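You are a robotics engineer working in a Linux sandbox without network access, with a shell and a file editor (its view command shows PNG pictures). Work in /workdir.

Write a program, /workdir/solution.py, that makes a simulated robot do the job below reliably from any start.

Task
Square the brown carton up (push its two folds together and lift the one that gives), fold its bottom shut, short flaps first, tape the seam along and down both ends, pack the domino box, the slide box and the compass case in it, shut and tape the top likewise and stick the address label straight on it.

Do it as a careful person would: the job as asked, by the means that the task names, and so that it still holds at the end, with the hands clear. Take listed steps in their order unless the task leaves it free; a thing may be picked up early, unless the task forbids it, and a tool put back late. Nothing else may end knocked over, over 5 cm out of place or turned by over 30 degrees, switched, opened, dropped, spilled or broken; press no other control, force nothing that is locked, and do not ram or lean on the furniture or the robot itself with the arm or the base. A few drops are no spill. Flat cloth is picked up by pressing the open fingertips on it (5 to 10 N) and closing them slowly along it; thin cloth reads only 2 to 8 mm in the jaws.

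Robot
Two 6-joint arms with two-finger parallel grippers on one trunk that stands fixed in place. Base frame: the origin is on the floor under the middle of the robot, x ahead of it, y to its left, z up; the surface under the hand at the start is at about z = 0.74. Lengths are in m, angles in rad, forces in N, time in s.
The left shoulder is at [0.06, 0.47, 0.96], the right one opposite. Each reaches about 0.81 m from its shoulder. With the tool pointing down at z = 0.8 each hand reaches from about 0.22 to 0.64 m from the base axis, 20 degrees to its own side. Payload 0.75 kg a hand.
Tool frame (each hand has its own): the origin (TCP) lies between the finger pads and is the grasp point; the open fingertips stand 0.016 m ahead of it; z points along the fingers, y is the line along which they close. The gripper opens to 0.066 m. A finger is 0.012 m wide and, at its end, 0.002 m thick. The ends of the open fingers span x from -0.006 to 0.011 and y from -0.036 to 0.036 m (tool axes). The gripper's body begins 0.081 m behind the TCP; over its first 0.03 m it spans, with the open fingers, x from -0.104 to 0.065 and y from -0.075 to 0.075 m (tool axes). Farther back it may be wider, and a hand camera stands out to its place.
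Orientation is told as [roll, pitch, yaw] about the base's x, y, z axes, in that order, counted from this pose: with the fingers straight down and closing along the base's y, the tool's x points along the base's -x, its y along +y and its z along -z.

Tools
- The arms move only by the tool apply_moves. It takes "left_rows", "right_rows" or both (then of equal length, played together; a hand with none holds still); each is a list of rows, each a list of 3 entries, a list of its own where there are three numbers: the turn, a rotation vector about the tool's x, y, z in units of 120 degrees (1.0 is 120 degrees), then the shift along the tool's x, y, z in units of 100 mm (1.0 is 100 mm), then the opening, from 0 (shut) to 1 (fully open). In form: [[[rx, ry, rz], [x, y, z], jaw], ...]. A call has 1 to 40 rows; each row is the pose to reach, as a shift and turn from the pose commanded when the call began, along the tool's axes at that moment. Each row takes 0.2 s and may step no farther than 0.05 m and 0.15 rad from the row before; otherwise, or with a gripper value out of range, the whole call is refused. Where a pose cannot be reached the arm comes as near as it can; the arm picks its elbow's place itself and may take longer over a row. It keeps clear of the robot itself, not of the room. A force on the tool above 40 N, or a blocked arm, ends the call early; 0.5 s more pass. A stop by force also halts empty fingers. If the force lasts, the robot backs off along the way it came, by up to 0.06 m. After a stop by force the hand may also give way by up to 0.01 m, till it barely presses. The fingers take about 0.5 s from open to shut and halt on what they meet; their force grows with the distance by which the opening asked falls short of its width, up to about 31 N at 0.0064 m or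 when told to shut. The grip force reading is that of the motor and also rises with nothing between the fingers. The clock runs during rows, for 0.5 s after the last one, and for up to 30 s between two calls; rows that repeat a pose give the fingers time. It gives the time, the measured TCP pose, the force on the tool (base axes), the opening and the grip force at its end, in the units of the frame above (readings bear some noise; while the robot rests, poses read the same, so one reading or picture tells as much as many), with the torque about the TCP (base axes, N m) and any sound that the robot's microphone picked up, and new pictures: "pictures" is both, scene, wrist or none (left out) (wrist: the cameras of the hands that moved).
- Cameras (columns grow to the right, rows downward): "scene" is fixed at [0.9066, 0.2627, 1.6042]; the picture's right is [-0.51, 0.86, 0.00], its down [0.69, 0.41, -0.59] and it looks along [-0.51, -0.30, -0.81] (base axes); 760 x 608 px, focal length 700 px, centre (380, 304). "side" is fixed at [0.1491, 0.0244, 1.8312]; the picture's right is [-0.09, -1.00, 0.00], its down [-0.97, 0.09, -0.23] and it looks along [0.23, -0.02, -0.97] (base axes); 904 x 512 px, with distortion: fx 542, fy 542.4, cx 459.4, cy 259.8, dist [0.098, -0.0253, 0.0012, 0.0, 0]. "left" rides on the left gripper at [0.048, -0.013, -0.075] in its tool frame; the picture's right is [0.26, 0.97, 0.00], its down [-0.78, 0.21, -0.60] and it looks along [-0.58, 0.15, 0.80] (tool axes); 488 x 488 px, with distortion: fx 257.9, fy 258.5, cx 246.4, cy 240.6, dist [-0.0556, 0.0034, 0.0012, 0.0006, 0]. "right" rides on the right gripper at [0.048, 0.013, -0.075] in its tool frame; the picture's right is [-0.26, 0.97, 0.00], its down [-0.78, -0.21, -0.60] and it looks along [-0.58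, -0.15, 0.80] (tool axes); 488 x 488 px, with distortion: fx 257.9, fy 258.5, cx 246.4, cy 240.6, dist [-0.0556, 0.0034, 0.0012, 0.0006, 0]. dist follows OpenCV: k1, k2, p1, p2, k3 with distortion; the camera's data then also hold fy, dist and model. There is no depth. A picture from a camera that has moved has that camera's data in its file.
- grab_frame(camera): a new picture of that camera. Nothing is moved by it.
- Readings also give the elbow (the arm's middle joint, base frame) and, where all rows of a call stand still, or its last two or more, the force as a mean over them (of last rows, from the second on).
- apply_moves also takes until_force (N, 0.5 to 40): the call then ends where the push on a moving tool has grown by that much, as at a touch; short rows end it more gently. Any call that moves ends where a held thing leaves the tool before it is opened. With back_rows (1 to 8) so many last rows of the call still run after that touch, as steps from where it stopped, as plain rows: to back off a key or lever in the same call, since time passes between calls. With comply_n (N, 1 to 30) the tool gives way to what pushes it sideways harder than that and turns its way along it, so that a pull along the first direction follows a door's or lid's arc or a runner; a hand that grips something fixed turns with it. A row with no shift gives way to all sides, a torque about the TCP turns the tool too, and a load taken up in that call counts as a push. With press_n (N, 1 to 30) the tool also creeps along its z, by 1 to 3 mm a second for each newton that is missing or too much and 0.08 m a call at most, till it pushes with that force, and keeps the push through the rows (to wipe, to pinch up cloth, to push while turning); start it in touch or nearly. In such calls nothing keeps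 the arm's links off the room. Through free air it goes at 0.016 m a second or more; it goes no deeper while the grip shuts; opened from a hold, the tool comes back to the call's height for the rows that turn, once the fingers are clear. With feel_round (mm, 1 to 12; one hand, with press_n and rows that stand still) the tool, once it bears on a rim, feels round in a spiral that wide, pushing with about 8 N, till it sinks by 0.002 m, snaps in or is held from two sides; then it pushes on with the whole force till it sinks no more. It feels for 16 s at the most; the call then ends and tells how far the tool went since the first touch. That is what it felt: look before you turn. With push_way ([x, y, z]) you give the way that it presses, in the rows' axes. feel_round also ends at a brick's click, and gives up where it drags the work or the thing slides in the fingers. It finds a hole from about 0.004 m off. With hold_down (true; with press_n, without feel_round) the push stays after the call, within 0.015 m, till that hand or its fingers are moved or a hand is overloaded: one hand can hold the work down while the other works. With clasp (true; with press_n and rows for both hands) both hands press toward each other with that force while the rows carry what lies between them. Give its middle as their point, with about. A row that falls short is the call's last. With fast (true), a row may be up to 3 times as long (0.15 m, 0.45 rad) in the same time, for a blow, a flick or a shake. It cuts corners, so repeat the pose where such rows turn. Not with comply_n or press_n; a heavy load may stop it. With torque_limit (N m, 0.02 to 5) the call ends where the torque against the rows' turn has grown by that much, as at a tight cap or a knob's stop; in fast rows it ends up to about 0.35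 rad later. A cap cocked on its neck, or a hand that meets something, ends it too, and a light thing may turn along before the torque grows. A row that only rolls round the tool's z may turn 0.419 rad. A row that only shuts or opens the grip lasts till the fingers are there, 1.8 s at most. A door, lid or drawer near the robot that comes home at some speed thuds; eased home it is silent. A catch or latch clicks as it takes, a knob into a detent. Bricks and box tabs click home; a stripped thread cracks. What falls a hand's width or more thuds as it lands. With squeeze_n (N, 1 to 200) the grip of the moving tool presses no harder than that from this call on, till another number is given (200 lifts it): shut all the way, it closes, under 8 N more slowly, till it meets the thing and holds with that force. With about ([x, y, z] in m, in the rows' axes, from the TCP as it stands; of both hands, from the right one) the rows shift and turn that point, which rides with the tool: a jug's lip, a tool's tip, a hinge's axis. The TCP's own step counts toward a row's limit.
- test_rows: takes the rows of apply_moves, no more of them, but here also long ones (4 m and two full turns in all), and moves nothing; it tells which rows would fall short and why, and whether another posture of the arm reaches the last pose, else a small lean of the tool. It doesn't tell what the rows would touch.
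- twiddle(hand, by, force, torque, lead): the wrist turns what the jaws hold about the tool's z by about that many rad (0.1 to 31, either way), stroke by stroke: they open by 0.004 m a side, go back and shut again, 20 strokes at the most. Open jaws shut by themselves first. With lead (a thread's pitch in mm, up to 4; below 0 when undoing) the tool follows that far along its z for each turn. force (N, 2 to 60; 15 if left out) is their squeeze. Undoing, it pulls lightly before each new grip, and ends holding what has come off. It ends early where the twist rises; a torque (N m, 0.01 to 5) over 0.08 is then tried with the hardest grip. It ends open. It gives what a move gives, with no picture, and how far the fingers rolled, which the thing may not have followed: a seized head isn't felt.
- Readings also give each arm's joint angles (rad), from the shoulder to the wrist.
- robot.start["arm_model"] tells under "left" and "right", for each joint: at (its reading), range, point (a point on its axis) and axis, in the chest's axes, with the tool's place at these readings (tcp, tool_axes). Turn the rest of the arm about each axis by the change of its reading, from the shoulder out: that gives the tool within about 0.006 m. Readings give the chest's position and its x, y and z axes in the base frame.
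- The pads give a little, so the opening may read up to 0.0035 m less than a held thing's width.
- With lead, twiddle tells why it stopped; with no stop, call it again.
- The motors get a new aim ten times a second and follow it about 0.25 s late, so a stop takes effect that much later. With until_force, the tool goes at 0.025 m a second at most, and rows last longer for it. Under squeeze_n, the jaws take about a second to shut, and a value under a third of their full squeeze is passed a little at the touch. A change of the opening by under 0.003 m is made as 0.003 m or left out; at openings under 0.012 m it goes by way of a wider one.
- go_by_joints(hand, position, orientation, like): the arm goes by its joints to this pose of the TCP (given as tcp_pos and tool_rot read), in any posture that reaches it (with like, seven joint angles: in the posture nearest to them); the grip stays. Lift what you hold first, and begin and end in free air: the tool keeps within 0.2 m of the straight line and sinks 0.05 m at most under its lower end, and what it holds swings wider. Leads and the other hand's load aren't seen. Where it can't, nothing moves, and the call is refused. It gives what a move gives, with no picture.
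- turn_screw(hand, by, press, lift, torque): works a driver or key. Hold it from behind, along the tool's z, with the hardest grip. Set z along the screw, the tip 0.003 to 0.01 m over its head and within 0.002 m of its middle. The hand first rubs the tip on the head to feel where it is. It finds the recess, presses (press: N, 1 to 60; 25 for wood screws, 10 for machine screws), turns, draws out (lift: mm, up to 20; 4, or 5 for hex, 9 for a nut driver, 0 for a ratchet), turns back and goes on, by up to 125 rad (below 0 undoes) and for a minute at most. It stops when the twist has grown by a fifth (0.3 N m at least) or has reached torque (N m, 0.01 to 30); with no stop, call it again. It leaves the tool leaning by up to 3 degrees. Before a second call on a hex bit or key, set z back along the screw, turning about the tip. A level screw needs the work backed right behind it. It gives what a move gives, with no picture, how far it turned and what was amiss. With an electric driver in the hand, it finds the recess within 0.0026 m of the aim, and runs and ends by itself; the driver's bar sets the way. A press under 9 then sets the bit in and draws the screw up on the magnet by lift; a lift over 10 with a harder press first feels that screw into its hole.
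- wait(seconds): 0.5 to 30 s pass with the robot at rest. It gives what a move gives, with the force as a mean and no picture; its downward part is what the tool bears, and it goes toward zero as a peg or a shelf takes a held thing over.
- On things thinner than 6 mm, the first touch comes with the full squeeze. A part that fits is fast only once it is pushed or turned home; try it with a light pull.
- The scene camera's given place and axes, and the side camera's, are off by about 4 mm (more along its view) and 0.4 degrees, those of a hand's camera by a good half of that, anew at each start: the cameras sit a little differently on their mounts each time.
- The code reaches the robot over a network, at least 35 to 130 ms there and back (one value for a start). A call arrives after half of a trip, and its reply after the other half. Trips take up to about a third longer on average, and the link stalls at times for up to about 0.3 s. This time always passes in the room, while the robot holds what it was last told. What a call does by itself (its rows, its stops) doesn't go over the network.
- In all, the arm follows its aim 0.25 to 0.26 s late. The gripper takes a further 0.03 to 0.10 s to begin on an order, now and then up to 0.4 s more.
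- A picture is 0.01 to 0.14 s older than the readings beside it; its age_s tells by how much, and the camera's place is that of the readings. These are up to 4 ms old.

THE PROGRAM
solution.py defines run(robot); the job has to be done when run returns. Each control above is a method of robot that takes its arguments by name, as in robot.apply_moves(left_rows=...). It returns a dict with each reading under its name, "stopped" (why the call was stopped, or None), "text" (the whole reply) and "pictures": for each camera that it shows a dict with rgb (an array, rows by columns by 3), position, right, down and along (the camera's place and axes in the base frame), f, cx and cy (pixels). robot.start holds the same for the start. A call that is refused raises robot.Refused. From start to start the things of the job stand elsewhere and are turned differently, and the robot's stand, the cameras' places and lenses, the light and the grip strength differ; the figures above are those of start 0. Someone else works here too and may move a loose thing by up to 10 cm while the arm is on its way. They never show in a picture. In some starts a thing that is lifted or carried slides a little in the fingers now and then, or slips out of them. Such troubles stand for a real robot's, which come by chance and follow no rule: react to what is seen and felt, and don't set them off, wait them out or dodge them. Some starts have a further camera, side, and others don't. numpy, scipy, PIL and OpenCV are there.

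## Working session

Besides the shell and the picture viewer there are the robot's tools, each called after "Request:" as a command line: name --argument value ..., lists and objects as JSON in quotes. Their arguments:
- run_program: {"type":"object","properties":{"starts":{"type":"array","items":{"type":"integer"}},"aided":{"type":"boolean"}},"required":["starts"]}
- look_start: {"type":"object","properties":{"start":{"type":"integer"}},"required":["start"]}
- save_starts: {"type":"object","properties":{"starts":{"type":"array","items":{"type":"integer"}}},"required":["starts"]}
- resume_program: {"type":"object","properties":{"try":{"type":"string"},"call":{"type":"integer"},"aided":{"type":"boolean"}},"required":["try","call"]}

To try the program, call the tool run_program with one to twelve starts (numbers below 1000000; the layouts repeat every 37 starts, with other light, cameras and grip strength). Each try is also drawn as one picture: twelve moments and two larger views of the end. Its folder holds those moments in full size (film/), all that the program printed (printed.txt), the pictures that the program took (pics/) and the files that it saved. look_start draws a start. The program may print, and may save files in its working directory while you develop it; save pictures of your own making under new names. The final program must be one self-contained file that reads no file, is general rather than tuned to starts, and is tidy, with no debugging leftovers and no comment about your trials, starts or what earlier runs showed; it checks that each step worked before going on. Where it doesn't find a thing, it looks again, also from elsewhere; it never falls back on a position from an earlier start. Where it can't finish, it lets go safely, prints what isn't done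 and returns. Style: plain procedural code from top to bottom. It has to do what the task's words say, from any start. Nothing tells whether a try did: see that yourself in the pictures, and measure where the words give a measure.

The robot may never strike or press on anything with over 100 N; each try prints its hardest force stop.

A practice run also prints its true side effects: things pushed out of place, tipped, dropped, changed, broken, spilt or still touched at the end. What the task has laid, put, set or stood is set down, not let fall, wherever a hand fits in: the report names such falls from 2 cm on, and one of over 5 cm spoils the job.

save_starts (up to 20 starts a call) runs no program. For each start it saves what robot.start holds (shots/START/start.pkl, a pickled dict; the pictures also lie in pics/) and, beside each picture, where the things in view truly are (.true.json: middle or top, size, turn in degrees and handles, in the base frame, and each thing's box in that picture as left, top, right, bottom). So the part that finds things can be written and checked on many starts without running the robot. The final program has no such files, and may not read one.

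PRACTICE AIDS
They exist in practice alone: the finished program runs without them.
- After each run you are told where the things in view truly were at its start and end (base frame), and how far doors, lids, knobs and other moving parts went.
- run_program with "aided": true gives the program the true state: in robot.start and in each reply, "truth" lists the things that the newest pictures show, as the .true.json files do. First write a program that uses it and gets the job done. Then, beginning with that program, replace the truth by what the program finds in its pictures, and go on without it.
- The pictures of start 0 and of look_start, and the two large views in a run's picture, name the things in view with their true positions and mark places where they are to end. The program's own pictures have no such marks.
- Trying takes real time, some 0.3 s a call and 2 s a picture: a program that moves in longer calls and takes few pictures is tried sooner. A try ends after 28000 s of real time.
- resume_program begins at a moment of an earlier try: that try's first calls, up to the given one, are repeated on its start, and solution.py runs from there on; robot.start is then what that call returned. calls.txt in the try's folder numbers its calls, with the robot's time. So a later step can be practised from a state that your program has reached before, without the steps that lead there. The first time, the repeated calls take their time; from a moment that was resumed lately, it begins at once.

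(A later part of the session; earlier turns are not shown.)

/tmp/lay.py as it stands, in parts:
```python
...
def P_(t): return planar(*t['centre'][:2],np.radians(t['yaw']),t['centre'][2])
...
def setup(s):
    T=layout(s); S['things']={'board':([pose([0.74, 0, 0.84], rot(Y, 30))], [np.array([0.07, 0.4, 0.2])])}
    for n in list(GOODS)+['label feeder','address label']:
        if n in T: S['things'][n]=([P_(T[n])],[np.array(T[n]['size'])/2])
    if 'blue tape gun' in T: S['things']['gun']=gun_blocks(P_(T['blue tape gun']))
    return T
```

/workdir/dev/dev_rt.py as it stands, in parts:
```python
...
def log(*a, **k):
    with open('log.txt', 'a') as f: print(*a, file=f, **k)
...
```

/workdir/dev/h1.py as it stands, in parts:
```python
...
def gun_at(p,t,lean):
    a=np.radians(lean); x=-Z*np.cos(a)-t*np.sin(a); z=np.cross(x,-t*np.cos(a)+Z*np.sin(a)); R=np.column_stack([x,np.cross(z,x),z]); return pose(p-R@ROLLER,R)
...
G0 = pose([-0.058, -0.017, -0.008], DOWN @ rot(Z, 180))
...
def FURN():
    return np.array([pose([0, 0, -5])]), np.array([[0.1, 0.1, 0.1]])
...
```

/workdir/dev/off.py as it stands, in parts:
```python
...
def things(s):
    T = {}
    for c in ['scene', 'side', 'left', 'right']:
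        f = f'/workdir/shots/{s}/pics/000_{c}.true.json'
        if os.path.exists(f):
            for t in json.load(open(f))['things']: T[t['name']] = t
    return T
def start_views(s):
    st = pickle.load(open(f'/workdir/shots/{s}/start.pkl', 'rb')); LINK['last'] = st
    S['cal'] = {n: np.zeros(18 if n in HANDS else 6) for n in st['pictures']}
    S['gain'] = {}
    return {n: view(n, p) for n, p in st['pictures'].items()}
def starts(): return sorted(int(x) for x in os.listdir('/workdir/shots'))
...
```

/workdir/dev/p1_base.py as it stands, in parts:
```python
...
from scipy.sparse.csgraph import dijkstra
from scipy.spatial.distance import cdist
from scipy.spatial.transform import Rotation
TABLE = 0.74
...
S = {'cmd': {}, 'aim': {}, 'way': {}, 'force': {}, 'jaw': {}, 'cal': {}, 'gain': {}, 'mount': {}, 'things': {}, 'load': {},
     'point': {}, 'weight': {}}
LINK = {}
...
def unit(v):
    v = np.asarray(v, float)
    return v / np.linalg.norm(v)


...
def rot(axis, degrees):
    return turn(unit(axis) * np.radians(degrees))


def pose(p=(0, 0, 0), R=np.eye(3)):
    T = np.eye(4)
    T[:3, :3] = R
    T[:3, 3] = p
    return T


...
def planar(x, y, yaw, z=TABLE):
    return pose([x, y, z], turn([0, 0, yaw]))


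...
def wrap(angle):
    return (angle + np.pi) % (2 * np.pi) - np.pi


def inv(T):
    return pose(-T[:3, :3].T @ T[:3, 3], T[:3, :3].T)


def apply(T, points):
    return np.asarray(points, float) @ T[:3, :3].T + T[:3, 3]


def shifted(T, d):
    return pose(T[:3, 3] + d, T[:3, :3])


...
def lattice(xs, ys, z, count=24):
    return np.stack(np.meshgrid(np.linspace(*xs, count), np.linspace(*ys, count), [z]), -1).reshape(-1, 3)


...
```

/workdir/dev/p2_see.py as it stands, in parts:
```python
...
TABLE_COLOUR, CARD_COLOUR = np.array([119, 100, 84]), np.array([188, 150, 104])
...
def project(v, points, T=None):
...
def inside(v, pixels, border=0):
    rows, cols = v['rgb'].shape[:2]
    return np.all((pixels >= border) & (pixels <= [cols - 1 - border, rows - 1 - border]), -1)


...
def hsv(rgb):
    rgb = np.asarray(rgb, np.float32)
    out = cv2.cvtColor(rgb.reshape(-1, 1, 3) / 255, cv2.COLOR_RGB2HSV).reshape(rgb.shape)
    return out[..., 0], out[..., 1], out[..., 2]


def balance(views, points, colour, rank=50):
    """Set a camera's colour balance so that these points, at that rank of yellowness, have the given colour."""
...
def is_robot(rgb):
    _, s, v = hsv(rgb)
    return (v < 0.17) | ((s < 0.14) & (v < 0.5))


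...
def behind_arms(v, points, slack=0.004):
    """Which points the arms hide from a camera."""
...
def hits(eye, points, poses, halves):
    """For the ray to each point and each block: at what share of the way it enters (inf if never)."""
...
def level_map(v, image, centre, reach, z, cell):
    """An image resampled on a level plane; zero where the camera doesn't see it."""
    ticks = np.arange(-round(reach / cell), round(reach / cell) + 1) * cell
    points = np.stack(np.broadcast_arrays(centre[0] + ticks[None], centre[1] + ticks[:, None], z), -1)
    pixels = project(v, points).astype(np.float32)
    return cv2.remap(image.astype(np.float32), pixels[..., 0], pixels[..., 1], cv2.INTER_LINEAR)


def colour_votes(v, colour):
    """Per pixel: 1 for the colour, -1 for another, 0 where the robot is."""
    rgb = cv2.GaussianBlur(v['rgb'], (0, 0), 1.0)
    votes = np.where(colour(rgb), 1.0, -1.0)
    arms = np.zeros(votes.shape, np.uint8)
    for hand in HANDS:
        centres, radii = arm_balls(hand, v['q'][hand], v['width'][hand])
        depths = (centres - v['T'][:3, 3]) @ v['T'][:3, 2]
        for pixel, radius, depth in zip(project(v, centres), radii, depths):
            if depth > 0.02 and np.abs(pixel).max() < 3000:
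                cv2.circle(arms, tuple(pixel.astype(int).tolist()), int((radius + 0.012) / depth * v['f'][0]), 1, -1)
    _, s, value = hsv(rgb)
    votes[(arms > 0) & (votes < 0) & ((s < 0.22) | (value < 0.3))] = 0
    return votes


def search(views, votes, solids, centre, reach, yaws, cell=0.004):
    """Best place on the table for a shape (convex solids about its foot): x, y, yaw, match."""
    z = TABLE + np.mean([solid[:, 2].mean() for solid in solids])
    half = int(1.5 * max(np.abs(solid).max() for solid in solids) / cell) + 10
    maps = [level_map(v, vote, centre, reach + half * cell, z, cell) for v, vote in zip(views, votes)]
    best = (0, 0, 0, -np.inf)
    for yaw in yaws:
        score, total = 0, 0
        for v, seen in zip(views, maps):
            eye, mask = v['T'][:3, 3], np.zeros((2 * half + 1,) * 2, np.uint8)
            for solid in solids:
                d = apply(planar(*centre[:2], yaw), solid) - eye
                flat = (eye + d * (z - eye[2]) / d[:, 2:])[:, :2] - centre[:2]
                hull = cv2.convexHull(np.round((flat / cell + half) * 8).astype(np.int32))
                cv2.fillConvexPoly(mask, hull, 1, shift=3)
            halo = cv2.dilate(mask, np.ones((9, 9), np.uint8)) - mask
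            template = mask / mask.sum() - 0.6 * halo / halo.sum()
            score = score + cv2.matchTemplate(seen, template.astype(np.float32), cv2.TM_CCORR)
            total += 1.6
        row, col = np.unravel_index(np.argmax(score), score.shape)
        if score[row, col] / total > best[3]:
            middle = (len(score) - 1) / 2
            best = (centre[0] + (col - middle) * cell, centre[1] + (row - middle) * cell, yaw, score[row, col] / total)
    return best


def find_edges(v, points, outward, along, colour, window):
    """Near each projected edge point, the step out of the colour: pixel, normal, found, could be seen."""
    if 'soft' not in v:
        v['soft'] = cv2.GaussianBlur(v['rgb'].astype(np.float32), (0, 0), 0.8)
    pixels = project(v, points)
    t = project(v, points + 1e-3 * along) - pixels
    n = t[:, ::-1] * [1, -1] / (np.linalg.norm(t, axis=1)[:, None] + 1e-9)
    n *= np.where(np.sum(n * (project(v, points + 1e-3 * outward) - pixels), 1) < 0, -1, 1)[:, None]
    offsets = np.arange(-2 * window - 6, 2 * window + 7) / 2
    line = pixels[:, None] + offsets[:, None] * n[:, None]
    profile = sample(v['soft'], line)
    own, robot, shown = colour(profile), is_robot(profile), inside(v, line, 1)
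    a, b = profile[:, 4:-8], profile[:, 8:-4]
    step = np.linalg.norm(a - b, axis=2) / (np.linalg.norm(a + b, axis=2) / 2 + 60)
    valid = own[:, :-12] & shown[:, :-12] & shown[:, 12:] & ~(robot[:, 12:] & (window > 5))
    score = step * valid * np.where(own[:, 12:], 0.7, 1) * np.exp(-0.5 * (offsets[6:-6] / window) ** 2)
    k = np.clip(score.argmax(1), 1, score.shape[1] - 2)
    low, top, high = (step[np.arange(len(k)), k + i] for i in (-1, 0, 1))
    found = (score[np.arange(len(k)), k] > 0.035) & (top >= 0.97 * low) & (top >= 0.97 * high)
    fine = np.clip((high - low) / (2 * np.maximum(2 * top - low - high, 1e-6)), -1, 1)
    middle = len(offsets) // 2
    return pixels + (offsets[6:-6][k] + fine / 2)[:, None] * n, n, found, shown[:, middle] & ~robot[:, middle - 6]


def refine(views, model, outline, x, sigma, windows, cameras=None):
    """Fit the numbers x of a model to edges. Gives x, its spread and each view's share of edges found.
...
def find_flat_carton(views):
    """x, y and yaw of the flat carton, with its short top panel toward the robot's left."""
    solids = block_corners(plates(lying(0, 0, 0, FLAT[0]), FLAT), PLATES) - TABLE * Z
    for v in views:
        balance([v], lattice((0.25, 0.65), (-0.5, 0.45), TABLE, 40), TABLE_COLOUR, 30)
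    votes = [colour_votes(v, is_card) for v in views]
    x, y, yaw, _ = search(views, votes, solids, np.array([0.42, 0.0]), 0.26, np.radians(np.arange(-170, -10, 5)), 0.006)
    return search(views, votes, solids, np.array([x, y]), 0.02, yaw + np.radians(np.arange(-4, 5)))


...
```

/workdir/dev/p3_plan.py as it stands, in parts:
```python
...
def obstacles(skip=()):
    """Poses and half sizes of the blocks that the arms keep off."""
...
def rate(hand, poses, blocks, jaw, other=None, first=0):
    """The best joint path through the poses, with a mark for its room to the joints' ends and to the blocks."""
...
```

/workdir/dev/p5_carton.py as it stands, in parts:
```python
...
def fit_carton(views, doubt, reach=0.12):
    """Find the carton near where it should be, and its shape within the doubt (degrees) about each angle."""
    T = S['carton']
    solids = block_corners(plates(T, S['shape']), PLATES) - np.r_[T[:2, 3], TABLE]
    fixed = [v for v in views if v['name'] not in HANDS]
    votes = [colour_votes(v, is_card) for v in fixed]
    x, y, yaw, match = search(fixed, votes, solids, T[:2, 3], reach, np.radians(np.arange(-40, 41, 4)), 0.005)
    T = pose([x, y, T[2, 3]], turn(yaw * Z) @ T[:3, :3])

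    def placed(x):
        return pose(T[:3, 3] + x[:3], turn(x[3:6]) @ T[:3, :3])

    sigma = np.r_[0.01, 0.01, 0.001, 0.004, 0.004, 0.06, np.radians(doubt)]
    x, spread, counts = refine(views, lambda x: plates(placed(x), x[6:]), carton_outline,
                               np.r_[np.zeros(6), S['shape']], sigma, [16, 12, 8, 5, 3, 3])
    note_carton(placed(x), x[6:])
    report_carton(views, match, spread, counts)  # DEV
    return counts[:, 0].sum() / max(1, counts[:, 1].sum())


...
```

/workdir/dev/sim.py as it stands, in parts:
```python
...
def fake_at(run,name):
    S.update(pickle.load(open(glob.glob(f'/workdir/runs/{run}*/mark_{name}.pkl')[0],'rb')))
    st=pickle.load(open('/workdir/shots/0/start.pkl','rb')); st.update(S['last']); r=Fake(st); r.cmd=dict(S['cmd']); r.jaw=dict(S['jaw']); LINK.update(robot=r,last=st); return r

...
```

```bash
cd /workdir/dev; mkdir -p old; cp p*.py h1.py old/; mv x[0-9]*.py e[0-9].py t[0-9]*.py lib0.py calib*.py servo.py vis.py old/ 
python3 - <<'E'
s=open('p2_see.py').read()
a=s.index('def search('); b=s.index('def find_edges(')
s=s[:a]+'''def search(layers, centre, reach, yaws, cell=0.004):
    """Best place on the table for a shape: x, y, yaw, match. A layer is a view, its votes and solids about the shape's foot."""
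    half = int(1.5 * max(np.abs(solid).max() for *_, solids in layers for solid in solids) / cell) + 10
    levels = [TABLE + np.mean([solid[:, 2].mean() for solid in solids]) for *_, solids in layers]
    maps = [level_map(v, votes, centre, reach + half * cell, z, cell) for (v, votes, _), z in zip(layers, levels)]
    best = (0, 0, 0, -np.inf)
    for yaw in yaws:
        score = 0
        for (v, _, solids), z, seen in zip(layers, levels, maps):
            eye, mask = v['T'][:3, 3], np.zeros((2 * half + 1,) * 2, np.uint8)
            for solid in solids:
                d = apply(planar(*centre[:2], yaw), solid) - eye
                flat = (eye + d * (z - eye[2]) / np.minimum(d[:, 2:], -0.01))[:, :2] - centre[:2]
                hull = cv2.convexHull(np.round((flat / cell + half) * 8).astype(np.int32))
                cv2.fillConvexPoly(mask, hull, 1, shift=3)
            halo = cv2.dilate(mask, np.ones((9, 9), np.uint8)) - mask
            template = mask / max(1, mask.sum()) - 0.6 * halo / max(1, halo.sum())
            score = score + cv2.matchTemplate(seen, template.astype(np.float32), cv2.TM_CCORR) / (1.6 * len(layers))
        row, col = np.unravel_index(np.argmax(score), score.shape)
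        if score[row, col] > best[3]:
            middle = (len(score) - 1) / 2
            best = (centre[0] + (col - middle) * cell, centre[1] + (row - middle) * cell, yaw, score[row, col])
    return best


'''+s[b:]
s=s.replace('''    votes = [colour_votes(v, is_card) for v in views]
    x, y, yaw, _ = search(views, votes, solids, np.array([0.42, 0.0]), 0.26, np.radians(np.arange(-170, -10, 5)), 0.006)
    return search(views, votes, solids, np.array([x, y]), 0.02, yaw + np.radians(np.arange(-4, 5)))''','''    layers = [(v, colour_votes(v, is_card), solids) for v in views]
    x, y, yaw, _ = search(layers, np.array([0.42, 0.0]), 0.26, np.radians(np.arange(-170, -10, 5)), 0.006)
    return search(layers, np.array([x, y]), 0.02, yaw + np.radians(np.arange(-4, 5)))''')
s=s.replace("np.where(own[:, 12:], 0.7, 1)","np.where(own[:, 12:], 0.7 if colour is is_card else 0.15, 1)")
s=s.replace('''    votes[(arms > 0) & (votes < 0) & ((s < 0.22) | (value < 0.3))] = 0''','''    votes[(arms > 0) & ((s < 0.22) | (value < 0.3)) & ((votes < 0) | is_robot(rgb))] = 0''')
open('p2_see.py','w').write(s)
s=open('p1_base.py').read()
s=s.replace("from scipy.spatial.distance","from scipy.spatial import ConvexHull\nfrom scipy.spatial.distance")
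s=s.replace("'point': {}, 'weight': {}}","'point': {}, 'weight': {}, 'place': {}}")
open('p1_base.py','w').write(s)
s=open('p5_carton.py').read()
s=s.replace('''    votes = [colour_votes(v, is_card) for v in fixed]
    x, y, yaw, match = search(fixed, votes, solids, T''','''    x, y, yaw, match = search([(v, colour_votes(v, is_card), solids) for v in fixed], T''')
open('p5_carton.py','w').write(s)
E
cat > p2b_things.py <<'E'


# -------------------------------------------------------- the other things

def tinted(low, high, least):
    """Test for a range of hues (degrees) with some saturation."""
    def colour(rgb):
        h, s, v = hsv(rgb)
        return ((h - low) % 360 < high - low) & (s > least) & (v > 0.12)
    return colour


def is_white(rgb):
    _, s, v = hsv(rgb)
    return (s < 0.17) & (v > 0.6)


def is_slate(rgb):
    return (rgb[..., 2] > 0.93 * rgb[..., 0]) & (rgb[..., 2] > 0.9 * rgb[..., 1]) & (hsv(rgb)[2] < 0.55)


def is_table(rgb):
    r, g, b = np.moveaxis(np.log(rgb + 1), -1, 0)
    return (r - g > 0.09) & (r - g < 0.3) & (g - b > 0.07) & (g - b < 0.3)


def cuboid(middle, half, rounding=0.0):
    """Corners of a block whose edges may be rounded."""
    ways = np.array([unit(np.array(w) + 1e-9) for w in np.ndindex(3, 3, 3) if max(w) == 2]) if rounding else np.zeros((1, 3))
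    signs = np.array(list(np.ndindex(2, 2, 2))) * 2 - 1
    return (middle + signs[:, None] * (np.subtract(half, rounding) + rounding * ways)).reshape(-1, 3)


def drum(x, y, radius, low, high):
    return np.array([[x + radius * np.cos(a), y + radius * np.sin(a), z] for a in np.radians(np.arange(0, 360, 10)) for z in (low, high)])


def printed(colour):
    return lambda rgb: colour(rgb) | is_white(rgb)


BOXES = {'domino box': (np.array([0.0625, 0.026, 0.018]), tinted(85, 165, 0.35)),
         'slide box': (np.array([0.05, 0.0275, 0.018]), tinted(41, 70, 0.45)),
         'compass case': (np.array([0.035, 0.028, 0.015]), tinted(335, 374, 0.3))}
is_blue, is_tape = tinted(195, 240, 0.3), tinted(18, 44, 0.58)
LABEL = np.array([0.031, 0.0475, 0.0001])

# Each thing: the height of its origin over the table, its coloured solids, and the blocks to keep off.
# The gun's x runs from its handle to its roller, the label's y into its feeder.
KINDS = {name: (half[2], [(cuboid(0, half), colour)], [(np.eye(4), half)]) for name, (half, colour) in BOXES.items()}
KINDS['tape gun'] = (0.029, [(drum(0.036, 0.0085, 0.054, -0.024, 0.024), is_tape), (drum(0.036, 0.0085, 0.036, 0, 0.025), is_blue),
                             (cuboid([-0.093, -0.017, 0], [0.06, 0.011, 0.016], 0.006), is_blue)],
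                     [(pose([0.036, 0.0085, 0], rot(Z, a)), np.array([0.054, 0.0224, 0.029])) for a in (0, 45, 90, 135)]
                     + [(pose([-0.085, -0.017, -0.006]), np.array([0.07, 0.012, 0.023])),
                        (pose([0.115, -0.035, 0]), np.array([0.04, 0.028, 0.029]))])
KINDS['label'] = (0.075, [(cuboid(0, LABEL), is_white), (cuboid([0, 0.037, -0.0375], [0.06, 0.055, 0.0365]), is_slate)],
                  [(pose([0, 0.035, -0.0375]), np.array([0.06, 0.059, 0.0375])), (np.eye(4), LABEL)])


def enters(eye, points, hull):
    """Whether the rays to the points go through a convex solid on their way."""
    start, slope = hull.equations[:, :3] @ eye + hull.equations[:, 3], (points - eye) @ hull.equations[:, :3].T
    share = -start / np.where(np.abs(slope) < 1e-12, 1e-12, slope)
    return np.where(slope < 0, share, 0).max(1) < np.where(slope >= 0, share, 0.985).min(1).clip(max=0.985)


def silhouette(parts):
    """The outline function of a body that is made of convex solids."""
    hulls = [ConvexHull(corners) for corners, _ in parts]

    def outline(poses, v, window):
        eye, found = apply(inv(poses[0]), v['T'][:3, 3]), []
        for k, hull in enumerate(hulls):
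            facing = hull.equations[:, :3] @ eye + hull.equations[:, 3] > 0
            for face, side in zip(*np.nonzero(facing[:, None] & ~facing[hull.neighbors])):
                a, b = hull.points[np.delete(hull.simplices[face], side)]
                count = int(np.linalg.norm(b - a) / max(0.002, 3 * np.linalg.norm(a - eye) / v['f'][0]) + 0.6)
                out = unit(np.cross(b - a, a - eye))
                out *= np.sign(out @ (a - hull.points.mean(0)))
                found += [np.r_[k, a + (i + 0.5) / count * (b - a), out, unit(b - a)] for i in range(count)]
        kind, local, outward, along = np.split(np.reshape(found, (-1, 10)), [1, 4, 7], 1)
        points = apply(poses[0], local)
        keep = inside(v, project(v, points), 2) & ((points - v['T'][:3, 3]) @ v['T'][:3, 2] > 0.01) & ~behind_arms(v, points)
        for k, hull in enumerate(hulls):
            keep &= (kind[:, 0] == k) | ~enters(eye, local, hull)
        if 'carton' in S['things']:
            keep &= hits(v['T'][:3, 3], points, *S['things']['carton']).min(1) > 1

        def colour(rgb):
            return np.choose(kind[keep].astype(int), [test(rgb) for _, test in parts])

        return np.zeros(keep.sum(), int), local[keep], outward[keep], along[keep], colour

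    return outline


def note_thing(name, T):
    S['place'][name] = T
    S['things'][name] = ([T @ P for P, _ in KINDS[name][2]], [half for _, half in KINDS[name][2]])


def fit_thing(name, views, centre, reach):
    """Look for a thing within reach of a place on the table; gives its pose, or None."""
    height, parts, _ = KINDS[name]
    layers = [(v, colour_votes(v, colour), [corners + height * Z for corners, own in parts if own is colour])
              for v in views for colour in dict.fromkeys(colour for _, colour in parts)]
    yaws = np.radians(np.arange(0, 180 if name in BOXES else 360, 12))
    x, y, yaw, _ = search(layers, centre, reach, yaws, 0.006)
    x, y, yaw, match = search(layers, np.array([x, y]), 0.015, yaw + np.radians(np.arange(-12, 13, 3)), 0.003)
    place, spread, counts = refine(views, lambda x: planar(*x, TABLE + height)[None], silhouette(parts[:1] if name == 'label' else parts),
                                   [x, y, yaw], [0.01, 0.01, 0.15], [10, 5, 4, 3])
    report_thing(name, views, place, match, spread, counts)  # DEV
    found, shown = counts[counts[:, 1] > 0].T
    if found.sum() > 20 and spread[:2].max() < 0.002 and np.any((found > 15) & (found > 0.45 * shown)):
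        return planar(*place, TABLE + height)
E
cat >> dev_rt.py <<'E'
TRUE_NAME = {'tape gun': 'blue tape gun', 'label': 'address label'}
def report_thing(name, views, place, match, spread, counts):
    t = LINK.get('truth', {}).get(TRUE_NAME.get(name, name)); e = ''
    if t: e = 'err %s %.1f' % (np.round((place[:2] - t['centre'][:2]) * 1000, 1), (np.degrees(place[2]) - t['yaw'] + 90) % 180 - 90 if name in BOXES else (np.degrees(place[2]) - t['yaw'] + 180) % 360 - 180)
    log('  THING %-12s' % name, np.round(place[:2], 3), '%.0f' % np.degrees(wrap(place[2])), e, 'match %.2f' % match, 'spread', np.round(spread[:2] * 1000, 1), ' '.join('%d/%d' % tuple(c) for c in counts))
E
cat > /tmp/v4.py <<'E'
exec(open('/workdir/dev/off.py').read())
ims=[]
for s in starts()[:int(sys.argv[1])]:
    V=start_views(s); LINK['truth']=things(s); views=[V[c] for c in ('side','scene')]
    F=find_flat_carton(views); face=apply(planar(*F[:3]), lattice((-0.14, 0.14), (-0.08, 0.08), 0.008))
    for v in views: balance([v],face,CARD_COLOUR)
    print('start',s); t=time.time()
    for n in KINDS:
        T=fit_thing(n,views,np.array([0.42,-0.3 if n in('tape gun','compass case') else 0.3]),0.28)
        if T is None: print('    NONE')
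    print(time.time()-t)
E
python3 /tmp/v4.py 6
```

```text
start 0
  THING domino box   [0.444 0.301] 69 err [-2.2 12.3] -1.5 match 0.31 spread [0.5 0.4] 0/7 74/103
  THING slide box    [0.307 0.194] 73 err [-4.9 12.4] 0.0 match 0.66 spread [0.4 0.4] 0/63 85/85
  THING compass case [ 0.441 -0.51 ] 23 err [-6.2 11.4] 3.3 match 0.63 spread [0.8 0.7] 2/26 53/61
  THING tape gun     [ 0.42  -0.355] 11 err [-6.7 10.1] 0.0 match 0.24 spread [0.5 0.4] 2/20 126/167
  THING label        [0.556 0.277] -121 err [-1.1 10.7] -1.0 match 0.48 spread [0.4 0.3] 0/2 45/84
1.097184658050537
start 1
  THING domino box   [0.485 0.44 ] 65 err [0.6 0.2] -6.6 match 0.26 spread [1. 1.] 25/49 15/74
  THING slide box    [0.378 0.384] 82 err [-3.6 -1.6] -0.9 match 0.39 spread [0.9 0.9] 35/50 14/68
  THING compass case [ 0.516 -0.282] 4 err [0.6 2.8] -0.7 match 0.24 spread [0.8 0.8] 21/50 4/29
    NONE
  THING tape gun     [ 0.504 -0.149] 10 err [0.1 3.8] -0.0 match 0.26 spread [0.7 0.4] 98/171 4/36
  THING label        [0.581 0.456] -92 err [ 5.8 -2.1] -1.9 match 0.57 spread [1.3 0.8] 2/42 42/56
1.0297186374664307
start 2
  THING domino box   [0.366 0.436] 27 err [ 2.9 -9.6] 0.5 match 0.50 spread [0.5 0.3] 2/47 88/109
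  THING slide box    [0.333 0.306] 4 err [  3.7 -12.3] 1.0 match 0.67 spread [0.5 0.3] 16/52 94/94
  THING compass case [ 0.376 -0.41 ] 154 err [ 18.3 -12.2] 1.5 match 0.58 spread [0.8 1.1] 9/41 28/52
  THING tape gun     [ 0.414 -0.269] 3 err [ 10.  -15.2] -6.9 match 0.11 spread [0.6 0.7] 12/114 103/156
  THING label        [0.481 0.349] -90 err [ 4.9 -9.2] 0.4 match 0.62 spread [0.5 0.3] 8/30 60/89
0.9972541332244873
start 3
  THING domino box   [0.385 0.345] 153 err [-4.9 -6.3] -8.7 match 0.43 spread [1.2 1.2] 13/41 27/49
  THING slide box    [0.321 0.244] 12 err [-1.8 -4.4] -0.6 match 0.76 spread [0.9 0.6] 59/61 27/51
  THING compass case [ 0.31  -0.447] 178 err [-3.2 -0.6] 0.5 match 0.59 spread [0.5 0.4] 4/9 55/72
  THING tape gun     [ 0.418 -0.288] 10  match 0.29 spread [0.4 0.3] 6/44 164/189
  THING label        [0.522 0.301] -111 err [-11.2  -8.1] 0.8 match 0.48 spread [0.9 1.3] 0/12 45/45
0.9980885982513428
start 4
  THING domino box   [0.357 0.359] 5 err [ 0.6 -3.8] -1.5 match 0.39 spread [0.9 0.5] 1/33 55/84
  THING slide box    [0.334 0.262] 22 err [-2.3 -2.8] -0.8 match 0.71 spread [0.8 0.4] 1/47 75/82
  THING compass case [ 0.357 -0.438] 21 err [-2.4  1.7] 1.8 match 0.67 spread [0.8 0.7] 6/12 54/59
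  THING tape gun     [ 0.472 -0.271] 9 err [-2.9  1. ] 0.1 match 0.18 spread [0.4 0.3] 0/56 136/173
  THING label        [0.472 0.295] -99 err [-2.3 -2.5] 0.3 match 0.50 spread [0.4 0.3] 0/21 75/75
0.9802498817443848
start 5
  THING domino box   [0.363 0.42 ] 30 err [4.1 9. ] 0.3 match 0.33 spread [1.4 1.4] 26/31 11/15
  THING slide box    [0.316 0.303] 13 err [2.3 4.9] 0.5 match 0.73 spread [0.8 0.6] 48/61 25/27
  THING compass case [ 0.382 -0.429] 43 err [ 2.7 -1.6] 0.1 match 0.76 spread [0.4 0.5] 7/44 61/62
  THING tape gun     [ 0.478 -0.269] 13  match 0.22 spread [0.5 0.4] 12/87 147/180
  THING label        [0.603 0.343] -81 err [-1.9  3.6] -0.3 match 0.61 spread [1.1 0.7] 28/47 20/41
0.9988234043121338
```

```bash
cd /workdir/dev; cat > /tmp/k2.py <<'E'
exec(open('/tmp/lay.py').read())
r=fake_at('058','gun'); VERBOSE=False
G=S['G']; S['things']={'board':S['things']['board']}
D=planar(0.37,-0.03,np.radians(157-90),0.913); t=D[:3,1]
def at(s, z, L, tw=6, x=0): return gun_at(apply(D, [x, s, z]), t, L) @ pose(G[:3, 3], rot(Z, -tw) @ G[:3, :3])
P=[at(-0.15, 0.03, 12), at(-0.15, -0.05, 0), at(-0.125, 0, 4), at(-0.12, 0, 37), at(0, 0, 45), at(0.12, 0.01, 52), at(0.135, -0.012, 63,0), at(0.125, -0.05, 60,-5.5),at(0.15,-0.05,36,-5.5)]
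m,q=rate('right',P,FURN(),0.3); print(np.degrees([q[0],q[-1]]).round())
S['load']={}
for s in range(37):
    T=setup(s)
    if 'blue tape gun' not in T: continue
    g=P_(T['blue tape gun']); out=[]
    for lean,side in ((0,0),(15,0),(30,0),(0,8),(0,-8)):
        G1=pose(G0[:3,3],rot(X,side)@rot(Y,-lean)@G0[:3,:3])
        arc=[shifted(g @ G1, 0.2 * np.sin(a) * Z + 0.2 * (1 - np.cos(a)) * g[:3, 0]) for a in np.radians([0, 15, 30, 45, 58])]
        m,q=rate('right',[shifted(arc[0],0.08*Z)]+arc,obstacles(['gun']),0.8)
        out.append('   -          ' if q is None else '%5.2f %4d %4d'%(m,*np.degrees([q[1][5],q[-1][5]])))
    print(s,np.round(g[:2,3],2),'%3d'%T['blue tape gun']['yaw'],*out,sep=' | ')
E
python3 /tmp/k2.py
```

```text
[[ 36.  25.  49.  20.  66. -34.]
 [ 95.  21.  80. -58.  61.  35.]]
0 | [ 0.43 -0.36] |  11 |    -           |    -           |    -           | -0.20  -14   -4 | -0.01 -160 -170
1 | [ 0.5  -0.15] |  10 |  0.09 -153 -157 |  0.13 -140 -153 |  0.14  -97 -143 |  0.01 -162 -159 |    -          
2 | [ 0.4  -0.25] |  10 |  0.09 -157 -161 |  0.10 -129 -156 |    -           | -0.20    6   11 |  0.02 -144 -156
3 | [ 0.42 -0.29] |   9 |  0.09 -162 -165 |  0.10 -139 -161 |    -           | -0.20    0    7 |  0.01 -148 -160
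4 | [ 0.48 -0.27] |   9 |  0.09 -163 -166 |  0.11 -148 -162 |    -           | -0.20    2    8 |  0.01 -152 -161
5 | [ 0.47 -0.27] |  12 |  0.08 -166 -168 |  0.10 -154 -166 |    -           | -0.20    0    6 |  0.01 -154 -164
6 | [ 0.41 -0.2 ] |  10 |  0.10 -150 -156 |  0.11 -125 -149 |  0.14  -52 -134 |  0.00 -165 -162 |  0.03 -140 -151
7 | [ 0.45 -0.3 ] |  10 |  0.08 -167 -170 |  0.10 -153 -167 |    -           | -0.20   -3    4 |  0.01 -154 -164
8 | [ 0.49 -0.29] |  14 |  0.02 -172 -173 |  0.05 -165 -171 |    -           | -0.20   -5    1 |  0.00 -160 -169
9 | [ 0.45 -0.3 ] |  10 |  0.08 -167 -170 |  0.10 -153 -167 |    -           | -0.20   -3    4 |  0.01 -154 -164
10 | [ 0.45 -0.22] |   9 |  0.10 -154 -159 |  0.12 -134 -153 |  0.13  -61 -140 |  0.00 -167 -164 |  0.03 -144 -154
13 | [ 0.48 -0.18] |  -8 |  0.12 -133 -141 |  0.13 -112 -133 |  0.16  -75 -118 |  0.03 -143 -145 |  0.03 -127 -138
14 | [ 0.48 -0.18] |   6 |  0.11 -150 -155 |  0.13 -132 -149 |  0.14  -81 -137 |  0.01 -161 -158 |  0.03 -142 -152
16 | [ 0.4  -0.35] |  10 |    -           |  0.02 -156 -172 |    -           | -0.20  -12   -1 | -0.00 -155 -167
17 | [ 0.45 -0.3 ] |   9 |  0.08 -165 -168 |  0.10 -148 -164 |    -           | -0.20   -1    5 |  0.01 -152 -162
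18 | [ 0.51 -0.27] |   0 |  0.10 -155 -159 |  0.12 -138 -154 |  0.14  -77 -143 |  0.00 -166 -163 |  0.03 -146 -156
19 | [ 0.45 -0.25] |  10 |  0.09 -161 -164 |  0.11 -143 -160 |    -           | -0.20    4   10 |  0.02 -149 -159
20 | [ 0.45 -0.17] |  29 |  0.02 -172 -173 |  0.05 -166 -172 |    -           | -0.20   -3    2 |  0.00 -161 -169
21 | [ 0.46 -0.33] |  14 |    -           |    -           |    -           | -0.20  -11   -2 | -0.01 -162 -171
22 | [ 0.45 -0.2 ] |  10 |  0.10 -154 -159 |  0.12 -136 -154 |  0.13  -67 -141 |  0.00 -167 -164 |  0.03 -145 -155
24 | [ 0.48 -0.33] |  15 |    -           |    -           |    -           | -0.20  -12   -3 | -0.01 -164 -173
25 | [ 0.5 -0.2] |  10 |  0.10 -158 -161 |  0.12 -145 -158 |  0.13  -89 -148 |  0.00 -169 -165 |  0.02 -149 -159
26 | [ 0.51 -0.14] |  12 |    -           |  0.12 -143 -155 |  0.14 -103 -146 |  0.00 -164 -160 |    -          
27 | [ 0.45 -0.25] |  10 |  0.09 -161 -164 |  0.11 -143 -160 |    -           | -0.20    4   10 |  0.02 -149 -159
28 | [ 0.45 -0.23] |  16 |  0.09 -164 -167 |  0.11 -150 -163 |    -           | -0.20    1    7 |  0.01 -152 -162
30 | [ 0.46 -0.24] |   8 |  0.10 -158 -161 |  0.11 -139 -157 |    -           | -0.01 -171 -167 |  0.02 -147 -157
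31 | [ 0.45 -0.25] |  10 |  0.09 -161 -164 |  0.11 -143 -160 |    -           | -0.20    4   10 |  0.02 -149 -159
32 | [ 0.45 -0.25] |  10 |  0.09 -161 -164 |  0.11 -143 -160 |    -           | -0.20    4   10 |  0.02 -149 -159
33 | [ 0.44 -0.25] |   1 |  0.11 -149 -155 |  0.11 -123 -148 |  0.14  -52 -132 |  0.01 -164 -160 |  0.03 -138 -150
34 | [ 0.45 -0.3 ] |  10 |  0.08 -167 -169 |  0.10 -153 -167 |    -           | -0.20   -2    4 |  0.01 -154 -164
35 | [ 0.46 -0.23] |  16 |  0.09 -165 -167 |  0.11 -152 -164 |    -           | -0.20    1    7 |  0.01 -153 -163
36 | [ 0.45 -0.25] |  10 |  0.09 -161 -164 |  0.11 -143 -160 |    -           | -0.20    4   10 |  0.02 -149 -159
```

```bash
cd /workdir/dev; cat old/x3.py; for r in 016 017 018 029 032; do echo "== $r"; cut -c1-170 ../runs/${r}*/log.txt | grep -v '^#' | head -24; done
```

```text
def experiment(robot):
    del S['things']['unknown']
    for h,p in (('left',[0.33,0.19]),('right',[0.29,-0.2])):
        for R in (DOWN,rot(Z,60*SIGN[h])@DOWN):
            T=tip([*p,TABLE-0.012],R)
            reach(h,shifted(T,0.1*Z),0.2); move(**{h:T},step=0.01)
            for d in ([.02,0,0],[-.02,0,-.005],[0,.02,0],[0,-.02,-.005],[0,0,-.01]):
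                move(**{h:shifted(T,d)},step=0.01,rest=1)
            move(**{h:T@pose(R=rot(Z,5))},rest=1); move(**{h:T@pose(R=rot(Z,-5))},rest=1)
            move(**{h:shifted(T,0.1*Z)})
        park(h)
== 016
     C [0.454, 0.062, 0.742] yaw -90.0 tilt 0 corner 33 33 bottom -0,0,0,? top -0,0,0,?
     C [0.454, 0.062, 0.742] yaw -90.0 tilt 0 corner 33 33 bottom -0,0,0,0 top -0,0,0,?
     C [0.454, 0.062, 0.742] yaw -90.0 tilt 0 corner 33 33 bottom -0,0,0,0 top ?,0,0,0
     C [0.454, 0.062, 0.742] yaw -90.0 tilt 0 corner 33 33 bottom -0,0,0,0 top -0,0,0,?
     C [0.454, 0.062, 0.742] yaw -90.0 tilt 0 corner 33 33 bottom -0,0,0,? top -0,0,0,?
     C [0.454, 0.062, 0.742] yaw -90.0 tilt 0 corner 33 33 bottom -0,0,0,? top -0,0,0,?
     C [0.454, 0.062, 0.742] yaw -90.0 tilt 0 corner 33 33 bottom -0,0,0,? top -0,0,0,?
== 017
     C [0.454, -0.023, 0.743] yaw -89.0 tilt 1 corner 90 90 bottom 0,-0,0,0 top ?,-0,0,0
     C [0.453, -0.023, 0.742] yaw -89.0 tilt 0 corner 90 90 bottom 0,-0,0,0 top ?,-0,0,0
== MARK held 84
     C [0.453, -0.023, 0.742] yaw -89.0 tilt 0 corner 111 111 bottom 0,-0,0,0 top ?,-0,0,0
     C [0.451, -0.024, 0.742] yaw -89.0 tilt 0 corner 135 135 bottom 0,-0,0,0 top ?,-0,0,0
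     C [0.463, 0.0, 0.742] yaw -90.0 tilt 0 corner 135 135 bottom 0,-0,0,0 top ?,-0,0,0
     C [0.446, -0.047, 0.746] yaw -88.0 tilt 2 corner 120 120 bottom 0,-0,0,0 top ?,-0,0,0
     C [0.449, -0.097, 0.751] yaw -88.0 tilt 5 corner 116 116 bottom 0,-0,0,0 top ?,-0,0,0
     C [0.453, -0.139, 0.78] yaw -88.0 tilt 20 corner 105 105 bottom 0,-0,0,0 top ?,-0,0,0
     C [0.455, -0.149, 0.785] yaw -88.0 tilt 23 corner 107 107 bottom 0,-0,0,-0 top ?,-0,0,-0
== 018
     C [0.453, -0.023, 0.742] yaw -89.0 tilt 0 corner 111 111 bottom 0,-0,0,0 top ?,-0,0,0
     C [0.45, -0.029, 0.742] yaw -89.0 tilt 0 corner 134 134 bottom 0,-0,0,0 top ?,-0,0,0
     C [0.45, -0.033, 0.742] yaw -89.0 tilt 0 corner 116 116 bottom 0,-0,0,0 top ?,-0,0,0
     C [0.451, -0.033, 0.742] yaw -89.0 tilt 0 corner 97 97 bottom 0,-0,0,0 top ?,-0,0,0
     C [0.451, -0.033, 0.742] yaw -89.0 tilt 0 corner 76 76 bottom 0,-0,0,0 top ?,-0,0,0
     C [0.451, -0.033, 0.742] yaw -89.0 tilt 0 corner 76 76 bottom 0,-0,0,0 top 0,-0,0,0
     C [0.451, -0.033, 0.742] yaw -89.0 tilt 0 corner ? 76 bottom ?,-0,0,? top ?,?,?,?
== MARK square 101
== 029
shift [(51, 'right', -0.16), (78, 'right', 0.24)]
  FIT [ 0.354 -0.004  0.864] yaw -90.3 shape [76  4  1 -1  1  0 -1 -1  0] match 0.26 edges 65/104 85/140 68/93 109/169
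      err mean [-3.2  0.4  0.1] max dev [2.5 1.1 0.5]
     C [0.283, 0.013, 0.864] yaw -90.0 tilt 90 corner 76 76 bottom 0,-0,0,0 top 0,-0,0,0
== MARK stood 125
left [np.float64(-0.2858242764378003), np.float64(-0.2643852018536155)]
right [np.float64(-0.1314612977307943), np.float64(-0.10246572426059472)]
     C [0.285, -0.005, 0.864] yaw -73.0 tilt 90 corner 73 73 bottom 0,2,0,2 top 0,-0,?,0
     C [0.314, -0.009, 0.864] yaw -46.0 tilt 90 corner 49 49 bottom 0,2,0,2 top 0,-0,?,0
     C [0.298, -0.025, 0.864] yaw -26.0 tilt 90 corner 40 40 bottom -1,2,0,2 top -1,?,0,0
     C [0.299, -0.022, 0.864] yaw -24.0 tilt 90 corner 37 37 bottom -1,2,0,2 top -3,?,0,0
     C [0.293, -0.053, 0.864] yaw -27.0 tilt 90 corner 60 60 bottom -1,1,-0,1 top -0,-0,0,?
     C [0.293, -0.053, 0.864] yaw -27.0 tilt 90 corner 60 60 bottom -1,1,-0,1 top -0,-0,0,?
== MARK short 143
== 032
[np.float64(-0.12235153859580748), np.float64(0.016473218728992947), np.float64(-0.12606163320523817), np.float64(0.02759697714961036)]
     C [0.287, 0.013, 0.864] yaw -89.0 tilt 90 corner 87 87 bottom -0,124,-2,0 top 1,-0,1,?
     C [0.287, 0.013, 0.864] yaw -89.0 tilt 90 corner 87 87 bottom -0,124,-2,0 top 2,-0,1,?
1
     C [0.287, 0.013, 0.864] yaw -89.0 tilt 90 corner 87 87 bottom -0,70,-2,0 top 1,-0,?,0
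     C [0.285, 0.012, 0.864] yaw -90.0 tilt 90 corner 87 87 bottom -0,124,-2,0 top 2,-0,1,?
     C [0.285, 0.012, 0.864] yaw -90.0 tilt 90 corner 87 87 bottom -0,124,-2,0 top 2,-0,1,?
10
     C [0.285, 0.012, 0.864] yaw -90.0 tilt 90 corner 87 87 bottom -0,77,-2,0 top 2,-0,?,0
     C [0.284, 0.011, 0.864] yaw -90.0 tilt 90 corner 87 87 bottom -0,122,-2,0 top 2,-0,0,?
     C [0.283, 0.011, 0.864] yaw -91.0 tilt 90 corner 87 87 bottom -0,123,-2,0 top 2,-0,0,?
30
     C [0.284, 0.011, 0.864] yaw -91.0 tilt 90 corner 87 87 bottom -0,85,-2,0 top 2,-0,?,0
     C [0.282, 0.01, 0.864] yaw -91.0 tilt 90 corner 87 87 bottom -0,121,-2,0 top 3,-0,0,?
     C [0.282, 0.01, 0.864] yaw -91.0 tilt 90 corner 87 87 bottom -0,121,-2,0 top 3,-0,0,?
60
     C [0.282, 0.01, 0.864] yaw -91.0 tilt 90 corner 87 87 bottom -0,76,-2,0 top 2,-0,?,0
     C [0.282, 0.01, 0.864] yaw -91.0 tilt 90 corner 87 87 bottom -0,76,-1,0 top 2,-0,?,0
     C [0.283, 0.011, 0.864] yaw -91.0 tilt 90 corner 87 87 bottom -0,76,-1,0 top 2,-0,?,0
     C [0.283, 0.011, 0.864] yaw -91.0 tilt 90 corner 87 87 bottom -0,76,-1,0 top 2,-0,?,0
== MARK one 199
```

```bash
cd /workdir/dev; for r in 017 018 032; do ls ../runs/${r}*/ | tr '\n' ' '; echo; done; cut -c1-190 ../runs/017*/log.txt | head -40 | grep '^#' | tail -16; cut -c1-190 ../runs/018*/log.txt | grep '^#' | head -8; cut -c1-170 ../runs/031*/log.txt | grep -v '^#' | head -20;  cut -c1-170 ../runs/030*/log.txt | grep -v '^#' | head -20; ls -t old/x[3-9].py; cat old/x5.py | head -20
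```

```text
calls.txt film film.png log.txt mark_held.pkl pics printed.txt raw.pkl solution.py 
calls.txt film film.png log.txt mark_square.pkl pics printed.txt raw.pkl solution.py 
calls.txt film film.png log.txt mark_one.pkl pics printed.txt raw.pkl solution.py 
#80 t=122 | l [0.453 0.1 0.753] e[ 5 6 -1] r[ 0.2 -0. 0.7] F[2 2 3] w0.0 | r [ 0.451 -0.109 0.918] e[ 0 -1 1] r[-0. -0.4 0.1] F[-1 -3 21] w65.4
#82 t=123 | l [0.45 0.126 0.772] e[ 1 2 -2] r[ 0.1 -0.1 0.1] F[ 3 -2 -3] w0.0
#83 t=127 | l [0.345 0.424 1.153] e[ 0 -1 4] r[-0.3 -0.7 -0.1] F[ 0 0 -1] w65.9
#85 t=129 | r [ 0.449 -0.054 0.909] e[-2 4 0] r[ 0.2 -0.5 0.9] F[ 3 1 12] w65.0
#87 t=132 | r [ 0.447 -0.002 0.876] e[-4 1 2] r[-0.4 0.2 0.4] F[-6 -7 7] w65.9
#89 t=135 | r [0.459 0.021 0.876] e[ 8 0 33] r[ 2.1 -1.1 -1.3] F[ -8 -16 24] w65.9
#91 t=139 | r [ 0.446 -0.052 0.903] e[-6 5 -6] r[-0.4 0.8 0.7] F[5 5 0] w65.9
#93 t=141 | r [ 0.447 -0.104 0.917] e[-4 5 -2] r[0.1 0.3 0.8] F[5 4 0] w65.9
#95 t=143 | r [ 0.45 -0.128 0.967] e[-1 1 -1] r[-0. 0.1 0.3] F[ 0 0 -2] w65.9
#97 t=148
#85 t=129 | l [0.345 0.424 1.153] e[0 0 4] r[-0.2 -0.8 -0.1] F[ 1 0 -1] w65.9 | r [ 0.45 -0.055 0.909] e[-2 2 1] r[ 0.2 -0.4 0.8] F[ 2 1 13] w64.8
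#87 t=132 | r [ 0.444 -0.008 0.877] e[-7 2 -4] r[-0.6 0.6 0.7] F[-5 -4 2] w65.7
#89 t=134 | r [ 0.446 -0.053 0.905] e[-5 5 -4] r[-0.4 0.3 0.6] F[5 5 1] w65.9
#91 t=136 | r [ 0.449 -0.1 0.918] e[-3 3 0] r[-0.1 0.3 0.3] F[5 4 0] w65.9
#94 t=138 | r [ 0.453 -0.118 0.945] e[ 1 0 -3] r[-0.4 0.3 -0. ] F[ 0 0 -2] w65.9
#96 t=153
#98 t=157 | r [ 0.344 -0.427 1.15 ] e[-1 0 2] r[ 0.2 -0.4 0.2] F[ 2 -1 2] w65.9
#101 t=158 | l [0.344 0.425 1.155] e[-1 0 6] r[-0.2 -1.1 -0. ] F[0 0 0] w65.9
     C [0.288, 0.014, 0.864] yaw -89.0 tilt 90 corner 87 87 bottom -0,108,-2,0 top 0,-0,?,0
     C [0.288, 0.014, 0.864] yaw -89.0 tilt 90 corner 87 87 bottom -0,113,-2,0 top 0,-0,?,0
     C [0.288, 0.014, 0.864] yaw -89.0 tilt 90 corner 87 87 bottom -0,69,-2,0 top 0,-0,?,0
     C [0.288, 0.013, 0.864] yaw -89.0 tilt 90 corner 87 87 bottom -0,119,-2,0 top 1,-0,?,0
     C [0.288, 0.013, 0.864] yaw -89.0 tilt 90 corner 87 87 bottom -0,70,-2,0 top 1,-0,?,0
right 0.28 [ 0.      0.6428 -0.766 ] [ 0.866  -0.383  -0.3214] [ 35.  28.  69.  37.  62. 144.]
right 0.28 [ 0.      0.8192 -0.5736] [ 0.866  -0.2868 -0.4096] [ 31.  25.  81.  60.  55. 124.]
right 0.28 [ 0.      0.8192 -0.5736] [ 1. -0.  0.] [31. 25. 81. 60. 55. 94.]
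     C [0.286, 0.013, 0.864] yaw -90.0 tilt 90 corner 88 88 bottom -0,70,1,0 top 1,?,-0,0
     C [0.283, 0.011, 0.864] yaw -91.0 tilt 90 corner 89 89 bottom -0,70,5,0 top 3,?,-1,0
     C [0.28, 0.011, 0.864] yaw -92.0 tilt 90 corner 90 90 bottom -0,71,7,0 top 4,?,-1,0
     C [0.278, 0.01, 0.864] yaw -93.0 tilt 90 corner 91 91 bottom -0,71,10,0 top 5,?,-2,0
     C [0.275, 0.009, 0.864] yaw -94.0 tilt 90 corner 92 92 bottom -0,71,16,0 top 7,?,-2,0
pinch 0.47014143311413154
     C [0.283, 0.013, 0.864] yaw -90.0 tilt 90 corner 76 76 bottom 0,-0,0,0 top 0,?,0,0
0.2268881431107306
     C [0.284, 0.013, 0.864] yaw -90.0 tilt 90 corner 83 83 bottom 0,1,0,0 top 0,-0,?,0
     C [0.284, 0.013, 0.864] yaw -90.0 tilt 90 corner 85 85 bottom 0,2,0,0 top 0,-0,?,0
     C [0.284, 0.013, 0.864] yaw -90.0 tilt 90 corner 89 89 bottom 0,3,0,0 top 0,-0,?,0
     C [0.284, 0.013, 0.864] yaw -90.0 tilt 90 corner 89 89 bottom 0,6,0,0 top 0,-0,?,0
     C [0.285, 0.013, 0.864] yaw -90.0 tilt 90 corner 89 89 bottom 0,9,0,0 top 0,-0,?,0
     C [0.285, 0.013, 0.864] yaw -90.0 tilt 90 corner 89 89 bottom 0,17,0,0 top 0,-0,?,0
     C [0.285, 0.013, 0.864] yaw -90.0 tilt 90 corner 89 89 bottom -0,27,0,0 top 0,-0,0,0
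     C [0.295, 0.017, 0.864] yaw -86.0 tilt 90 corner 86 86 bottom -0,27,0,0 top -0,?,1,0
     C [0.295, 0.017, 0.864] yaw -86.0 tilt 90 corner 86 86 bottom -0,44,-0,0 top -0,?,1,0
     C [0.295, 0.017, 0.864] yaw -86.0 tilt 90 corner 86 86 bottom -0,59,-2,0 top -0,?,1,0
     C [0.295, 0.017, 0.864] yaw -86.0 tilt 90 corner 87 87 bottom -0,78,-2,0 top -0,?,1,0
     C [0.288, 0.014, 0.864] yaw -89.0 tilt 90 corner 84 84 bottom -0,39,-2,0 top 1,?,1,0
     C [0.288, 0.014, 0.864] yaw -89.0 tilt 90 corner 84 84 bottom -0,39,-2,0 top 1,?,1,0
     C [0.289, 0.014, 0.864] yaw -89.0 tilt 90 corner 87 87 bottom -0,108,-2,0 top 0,?,1,0
     C [0.289, 0.014, 0.864] yaw -89.0 tilt 90 corner 86 86 bottom -0,55,-2,0 top 0,?,1,0
     C [0.288, 0.014, 0.864] yaw -89.0 tilt 90 corner 86 86 bottom -0,55,-2,0 top 0,?,1,0
== MARK one 166
old/x7.py
old/x8.py
old/x9.py
old/x6.py
old/x5.py
old/x4.py
old/x3.py
ROLLER=np.array([0.141,-0.05,0])
def gun_at(p,t,lean):
    a=np.radians(lean); x=-Z*np.cos(a)-t*np.sin(a); z=np.cross(x,-t*np.cos(a)+Z*np.sin(a)); R=np.column_stack([x,np.cross(z,x),z]); return pose(p-R@ROLLER,R)
def gunlog(G):
    t=LINK.get('truth',{}).get('blue tape gun')
    if t:
        off=np.array([-0.004,0.0015,0]); T=tool('right')@inv(G)
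        log('     gun in nominal grip: centre',np.round(apply(inv(T),t['centre']+off)*1000),'handle',np.round(apply(inv(T),t['handles'][0]+off)*1000),'roller(kin)',np.round(apply(T,ROLLER),3),'torque',LINK['last']['right_ft_torque'])
    for n,t in LINK.get('truth',{}).items():
        if 'tape' in n and 'gun' not in n: log('    ',t)
def experiment(robot):
    del S['things']['unknown']
    gun=planar(0.450,-0.3025,np.radians(10),0.769)
    G=pose([-0.058,-0.017,-0.008],DOWN)
    reach('right',shifted(gun@G,0.1*Z),1); look('right')
    move(right=gun@G,step=0.015); settle(right=gun@G); look('right'); grip(right=0,rest=6); peek('gun'); gunlog(G)
    move(right=shifted(gun@G,0.1*Z),step=0.01,forces={'right':3.4*Z}); peek('gun'); gunlog(G); look('right','scene')
    t=-X; p=np.array([0.5,-0.08,TABLE+0.0105+0.0125])
    S['things']['low']=([pose([0.5,0,TABLE])],[np.array([0.3,0.7,0.2])])
    move(right=shifted(gun@G,0.26*Z+0.1*Y))
```

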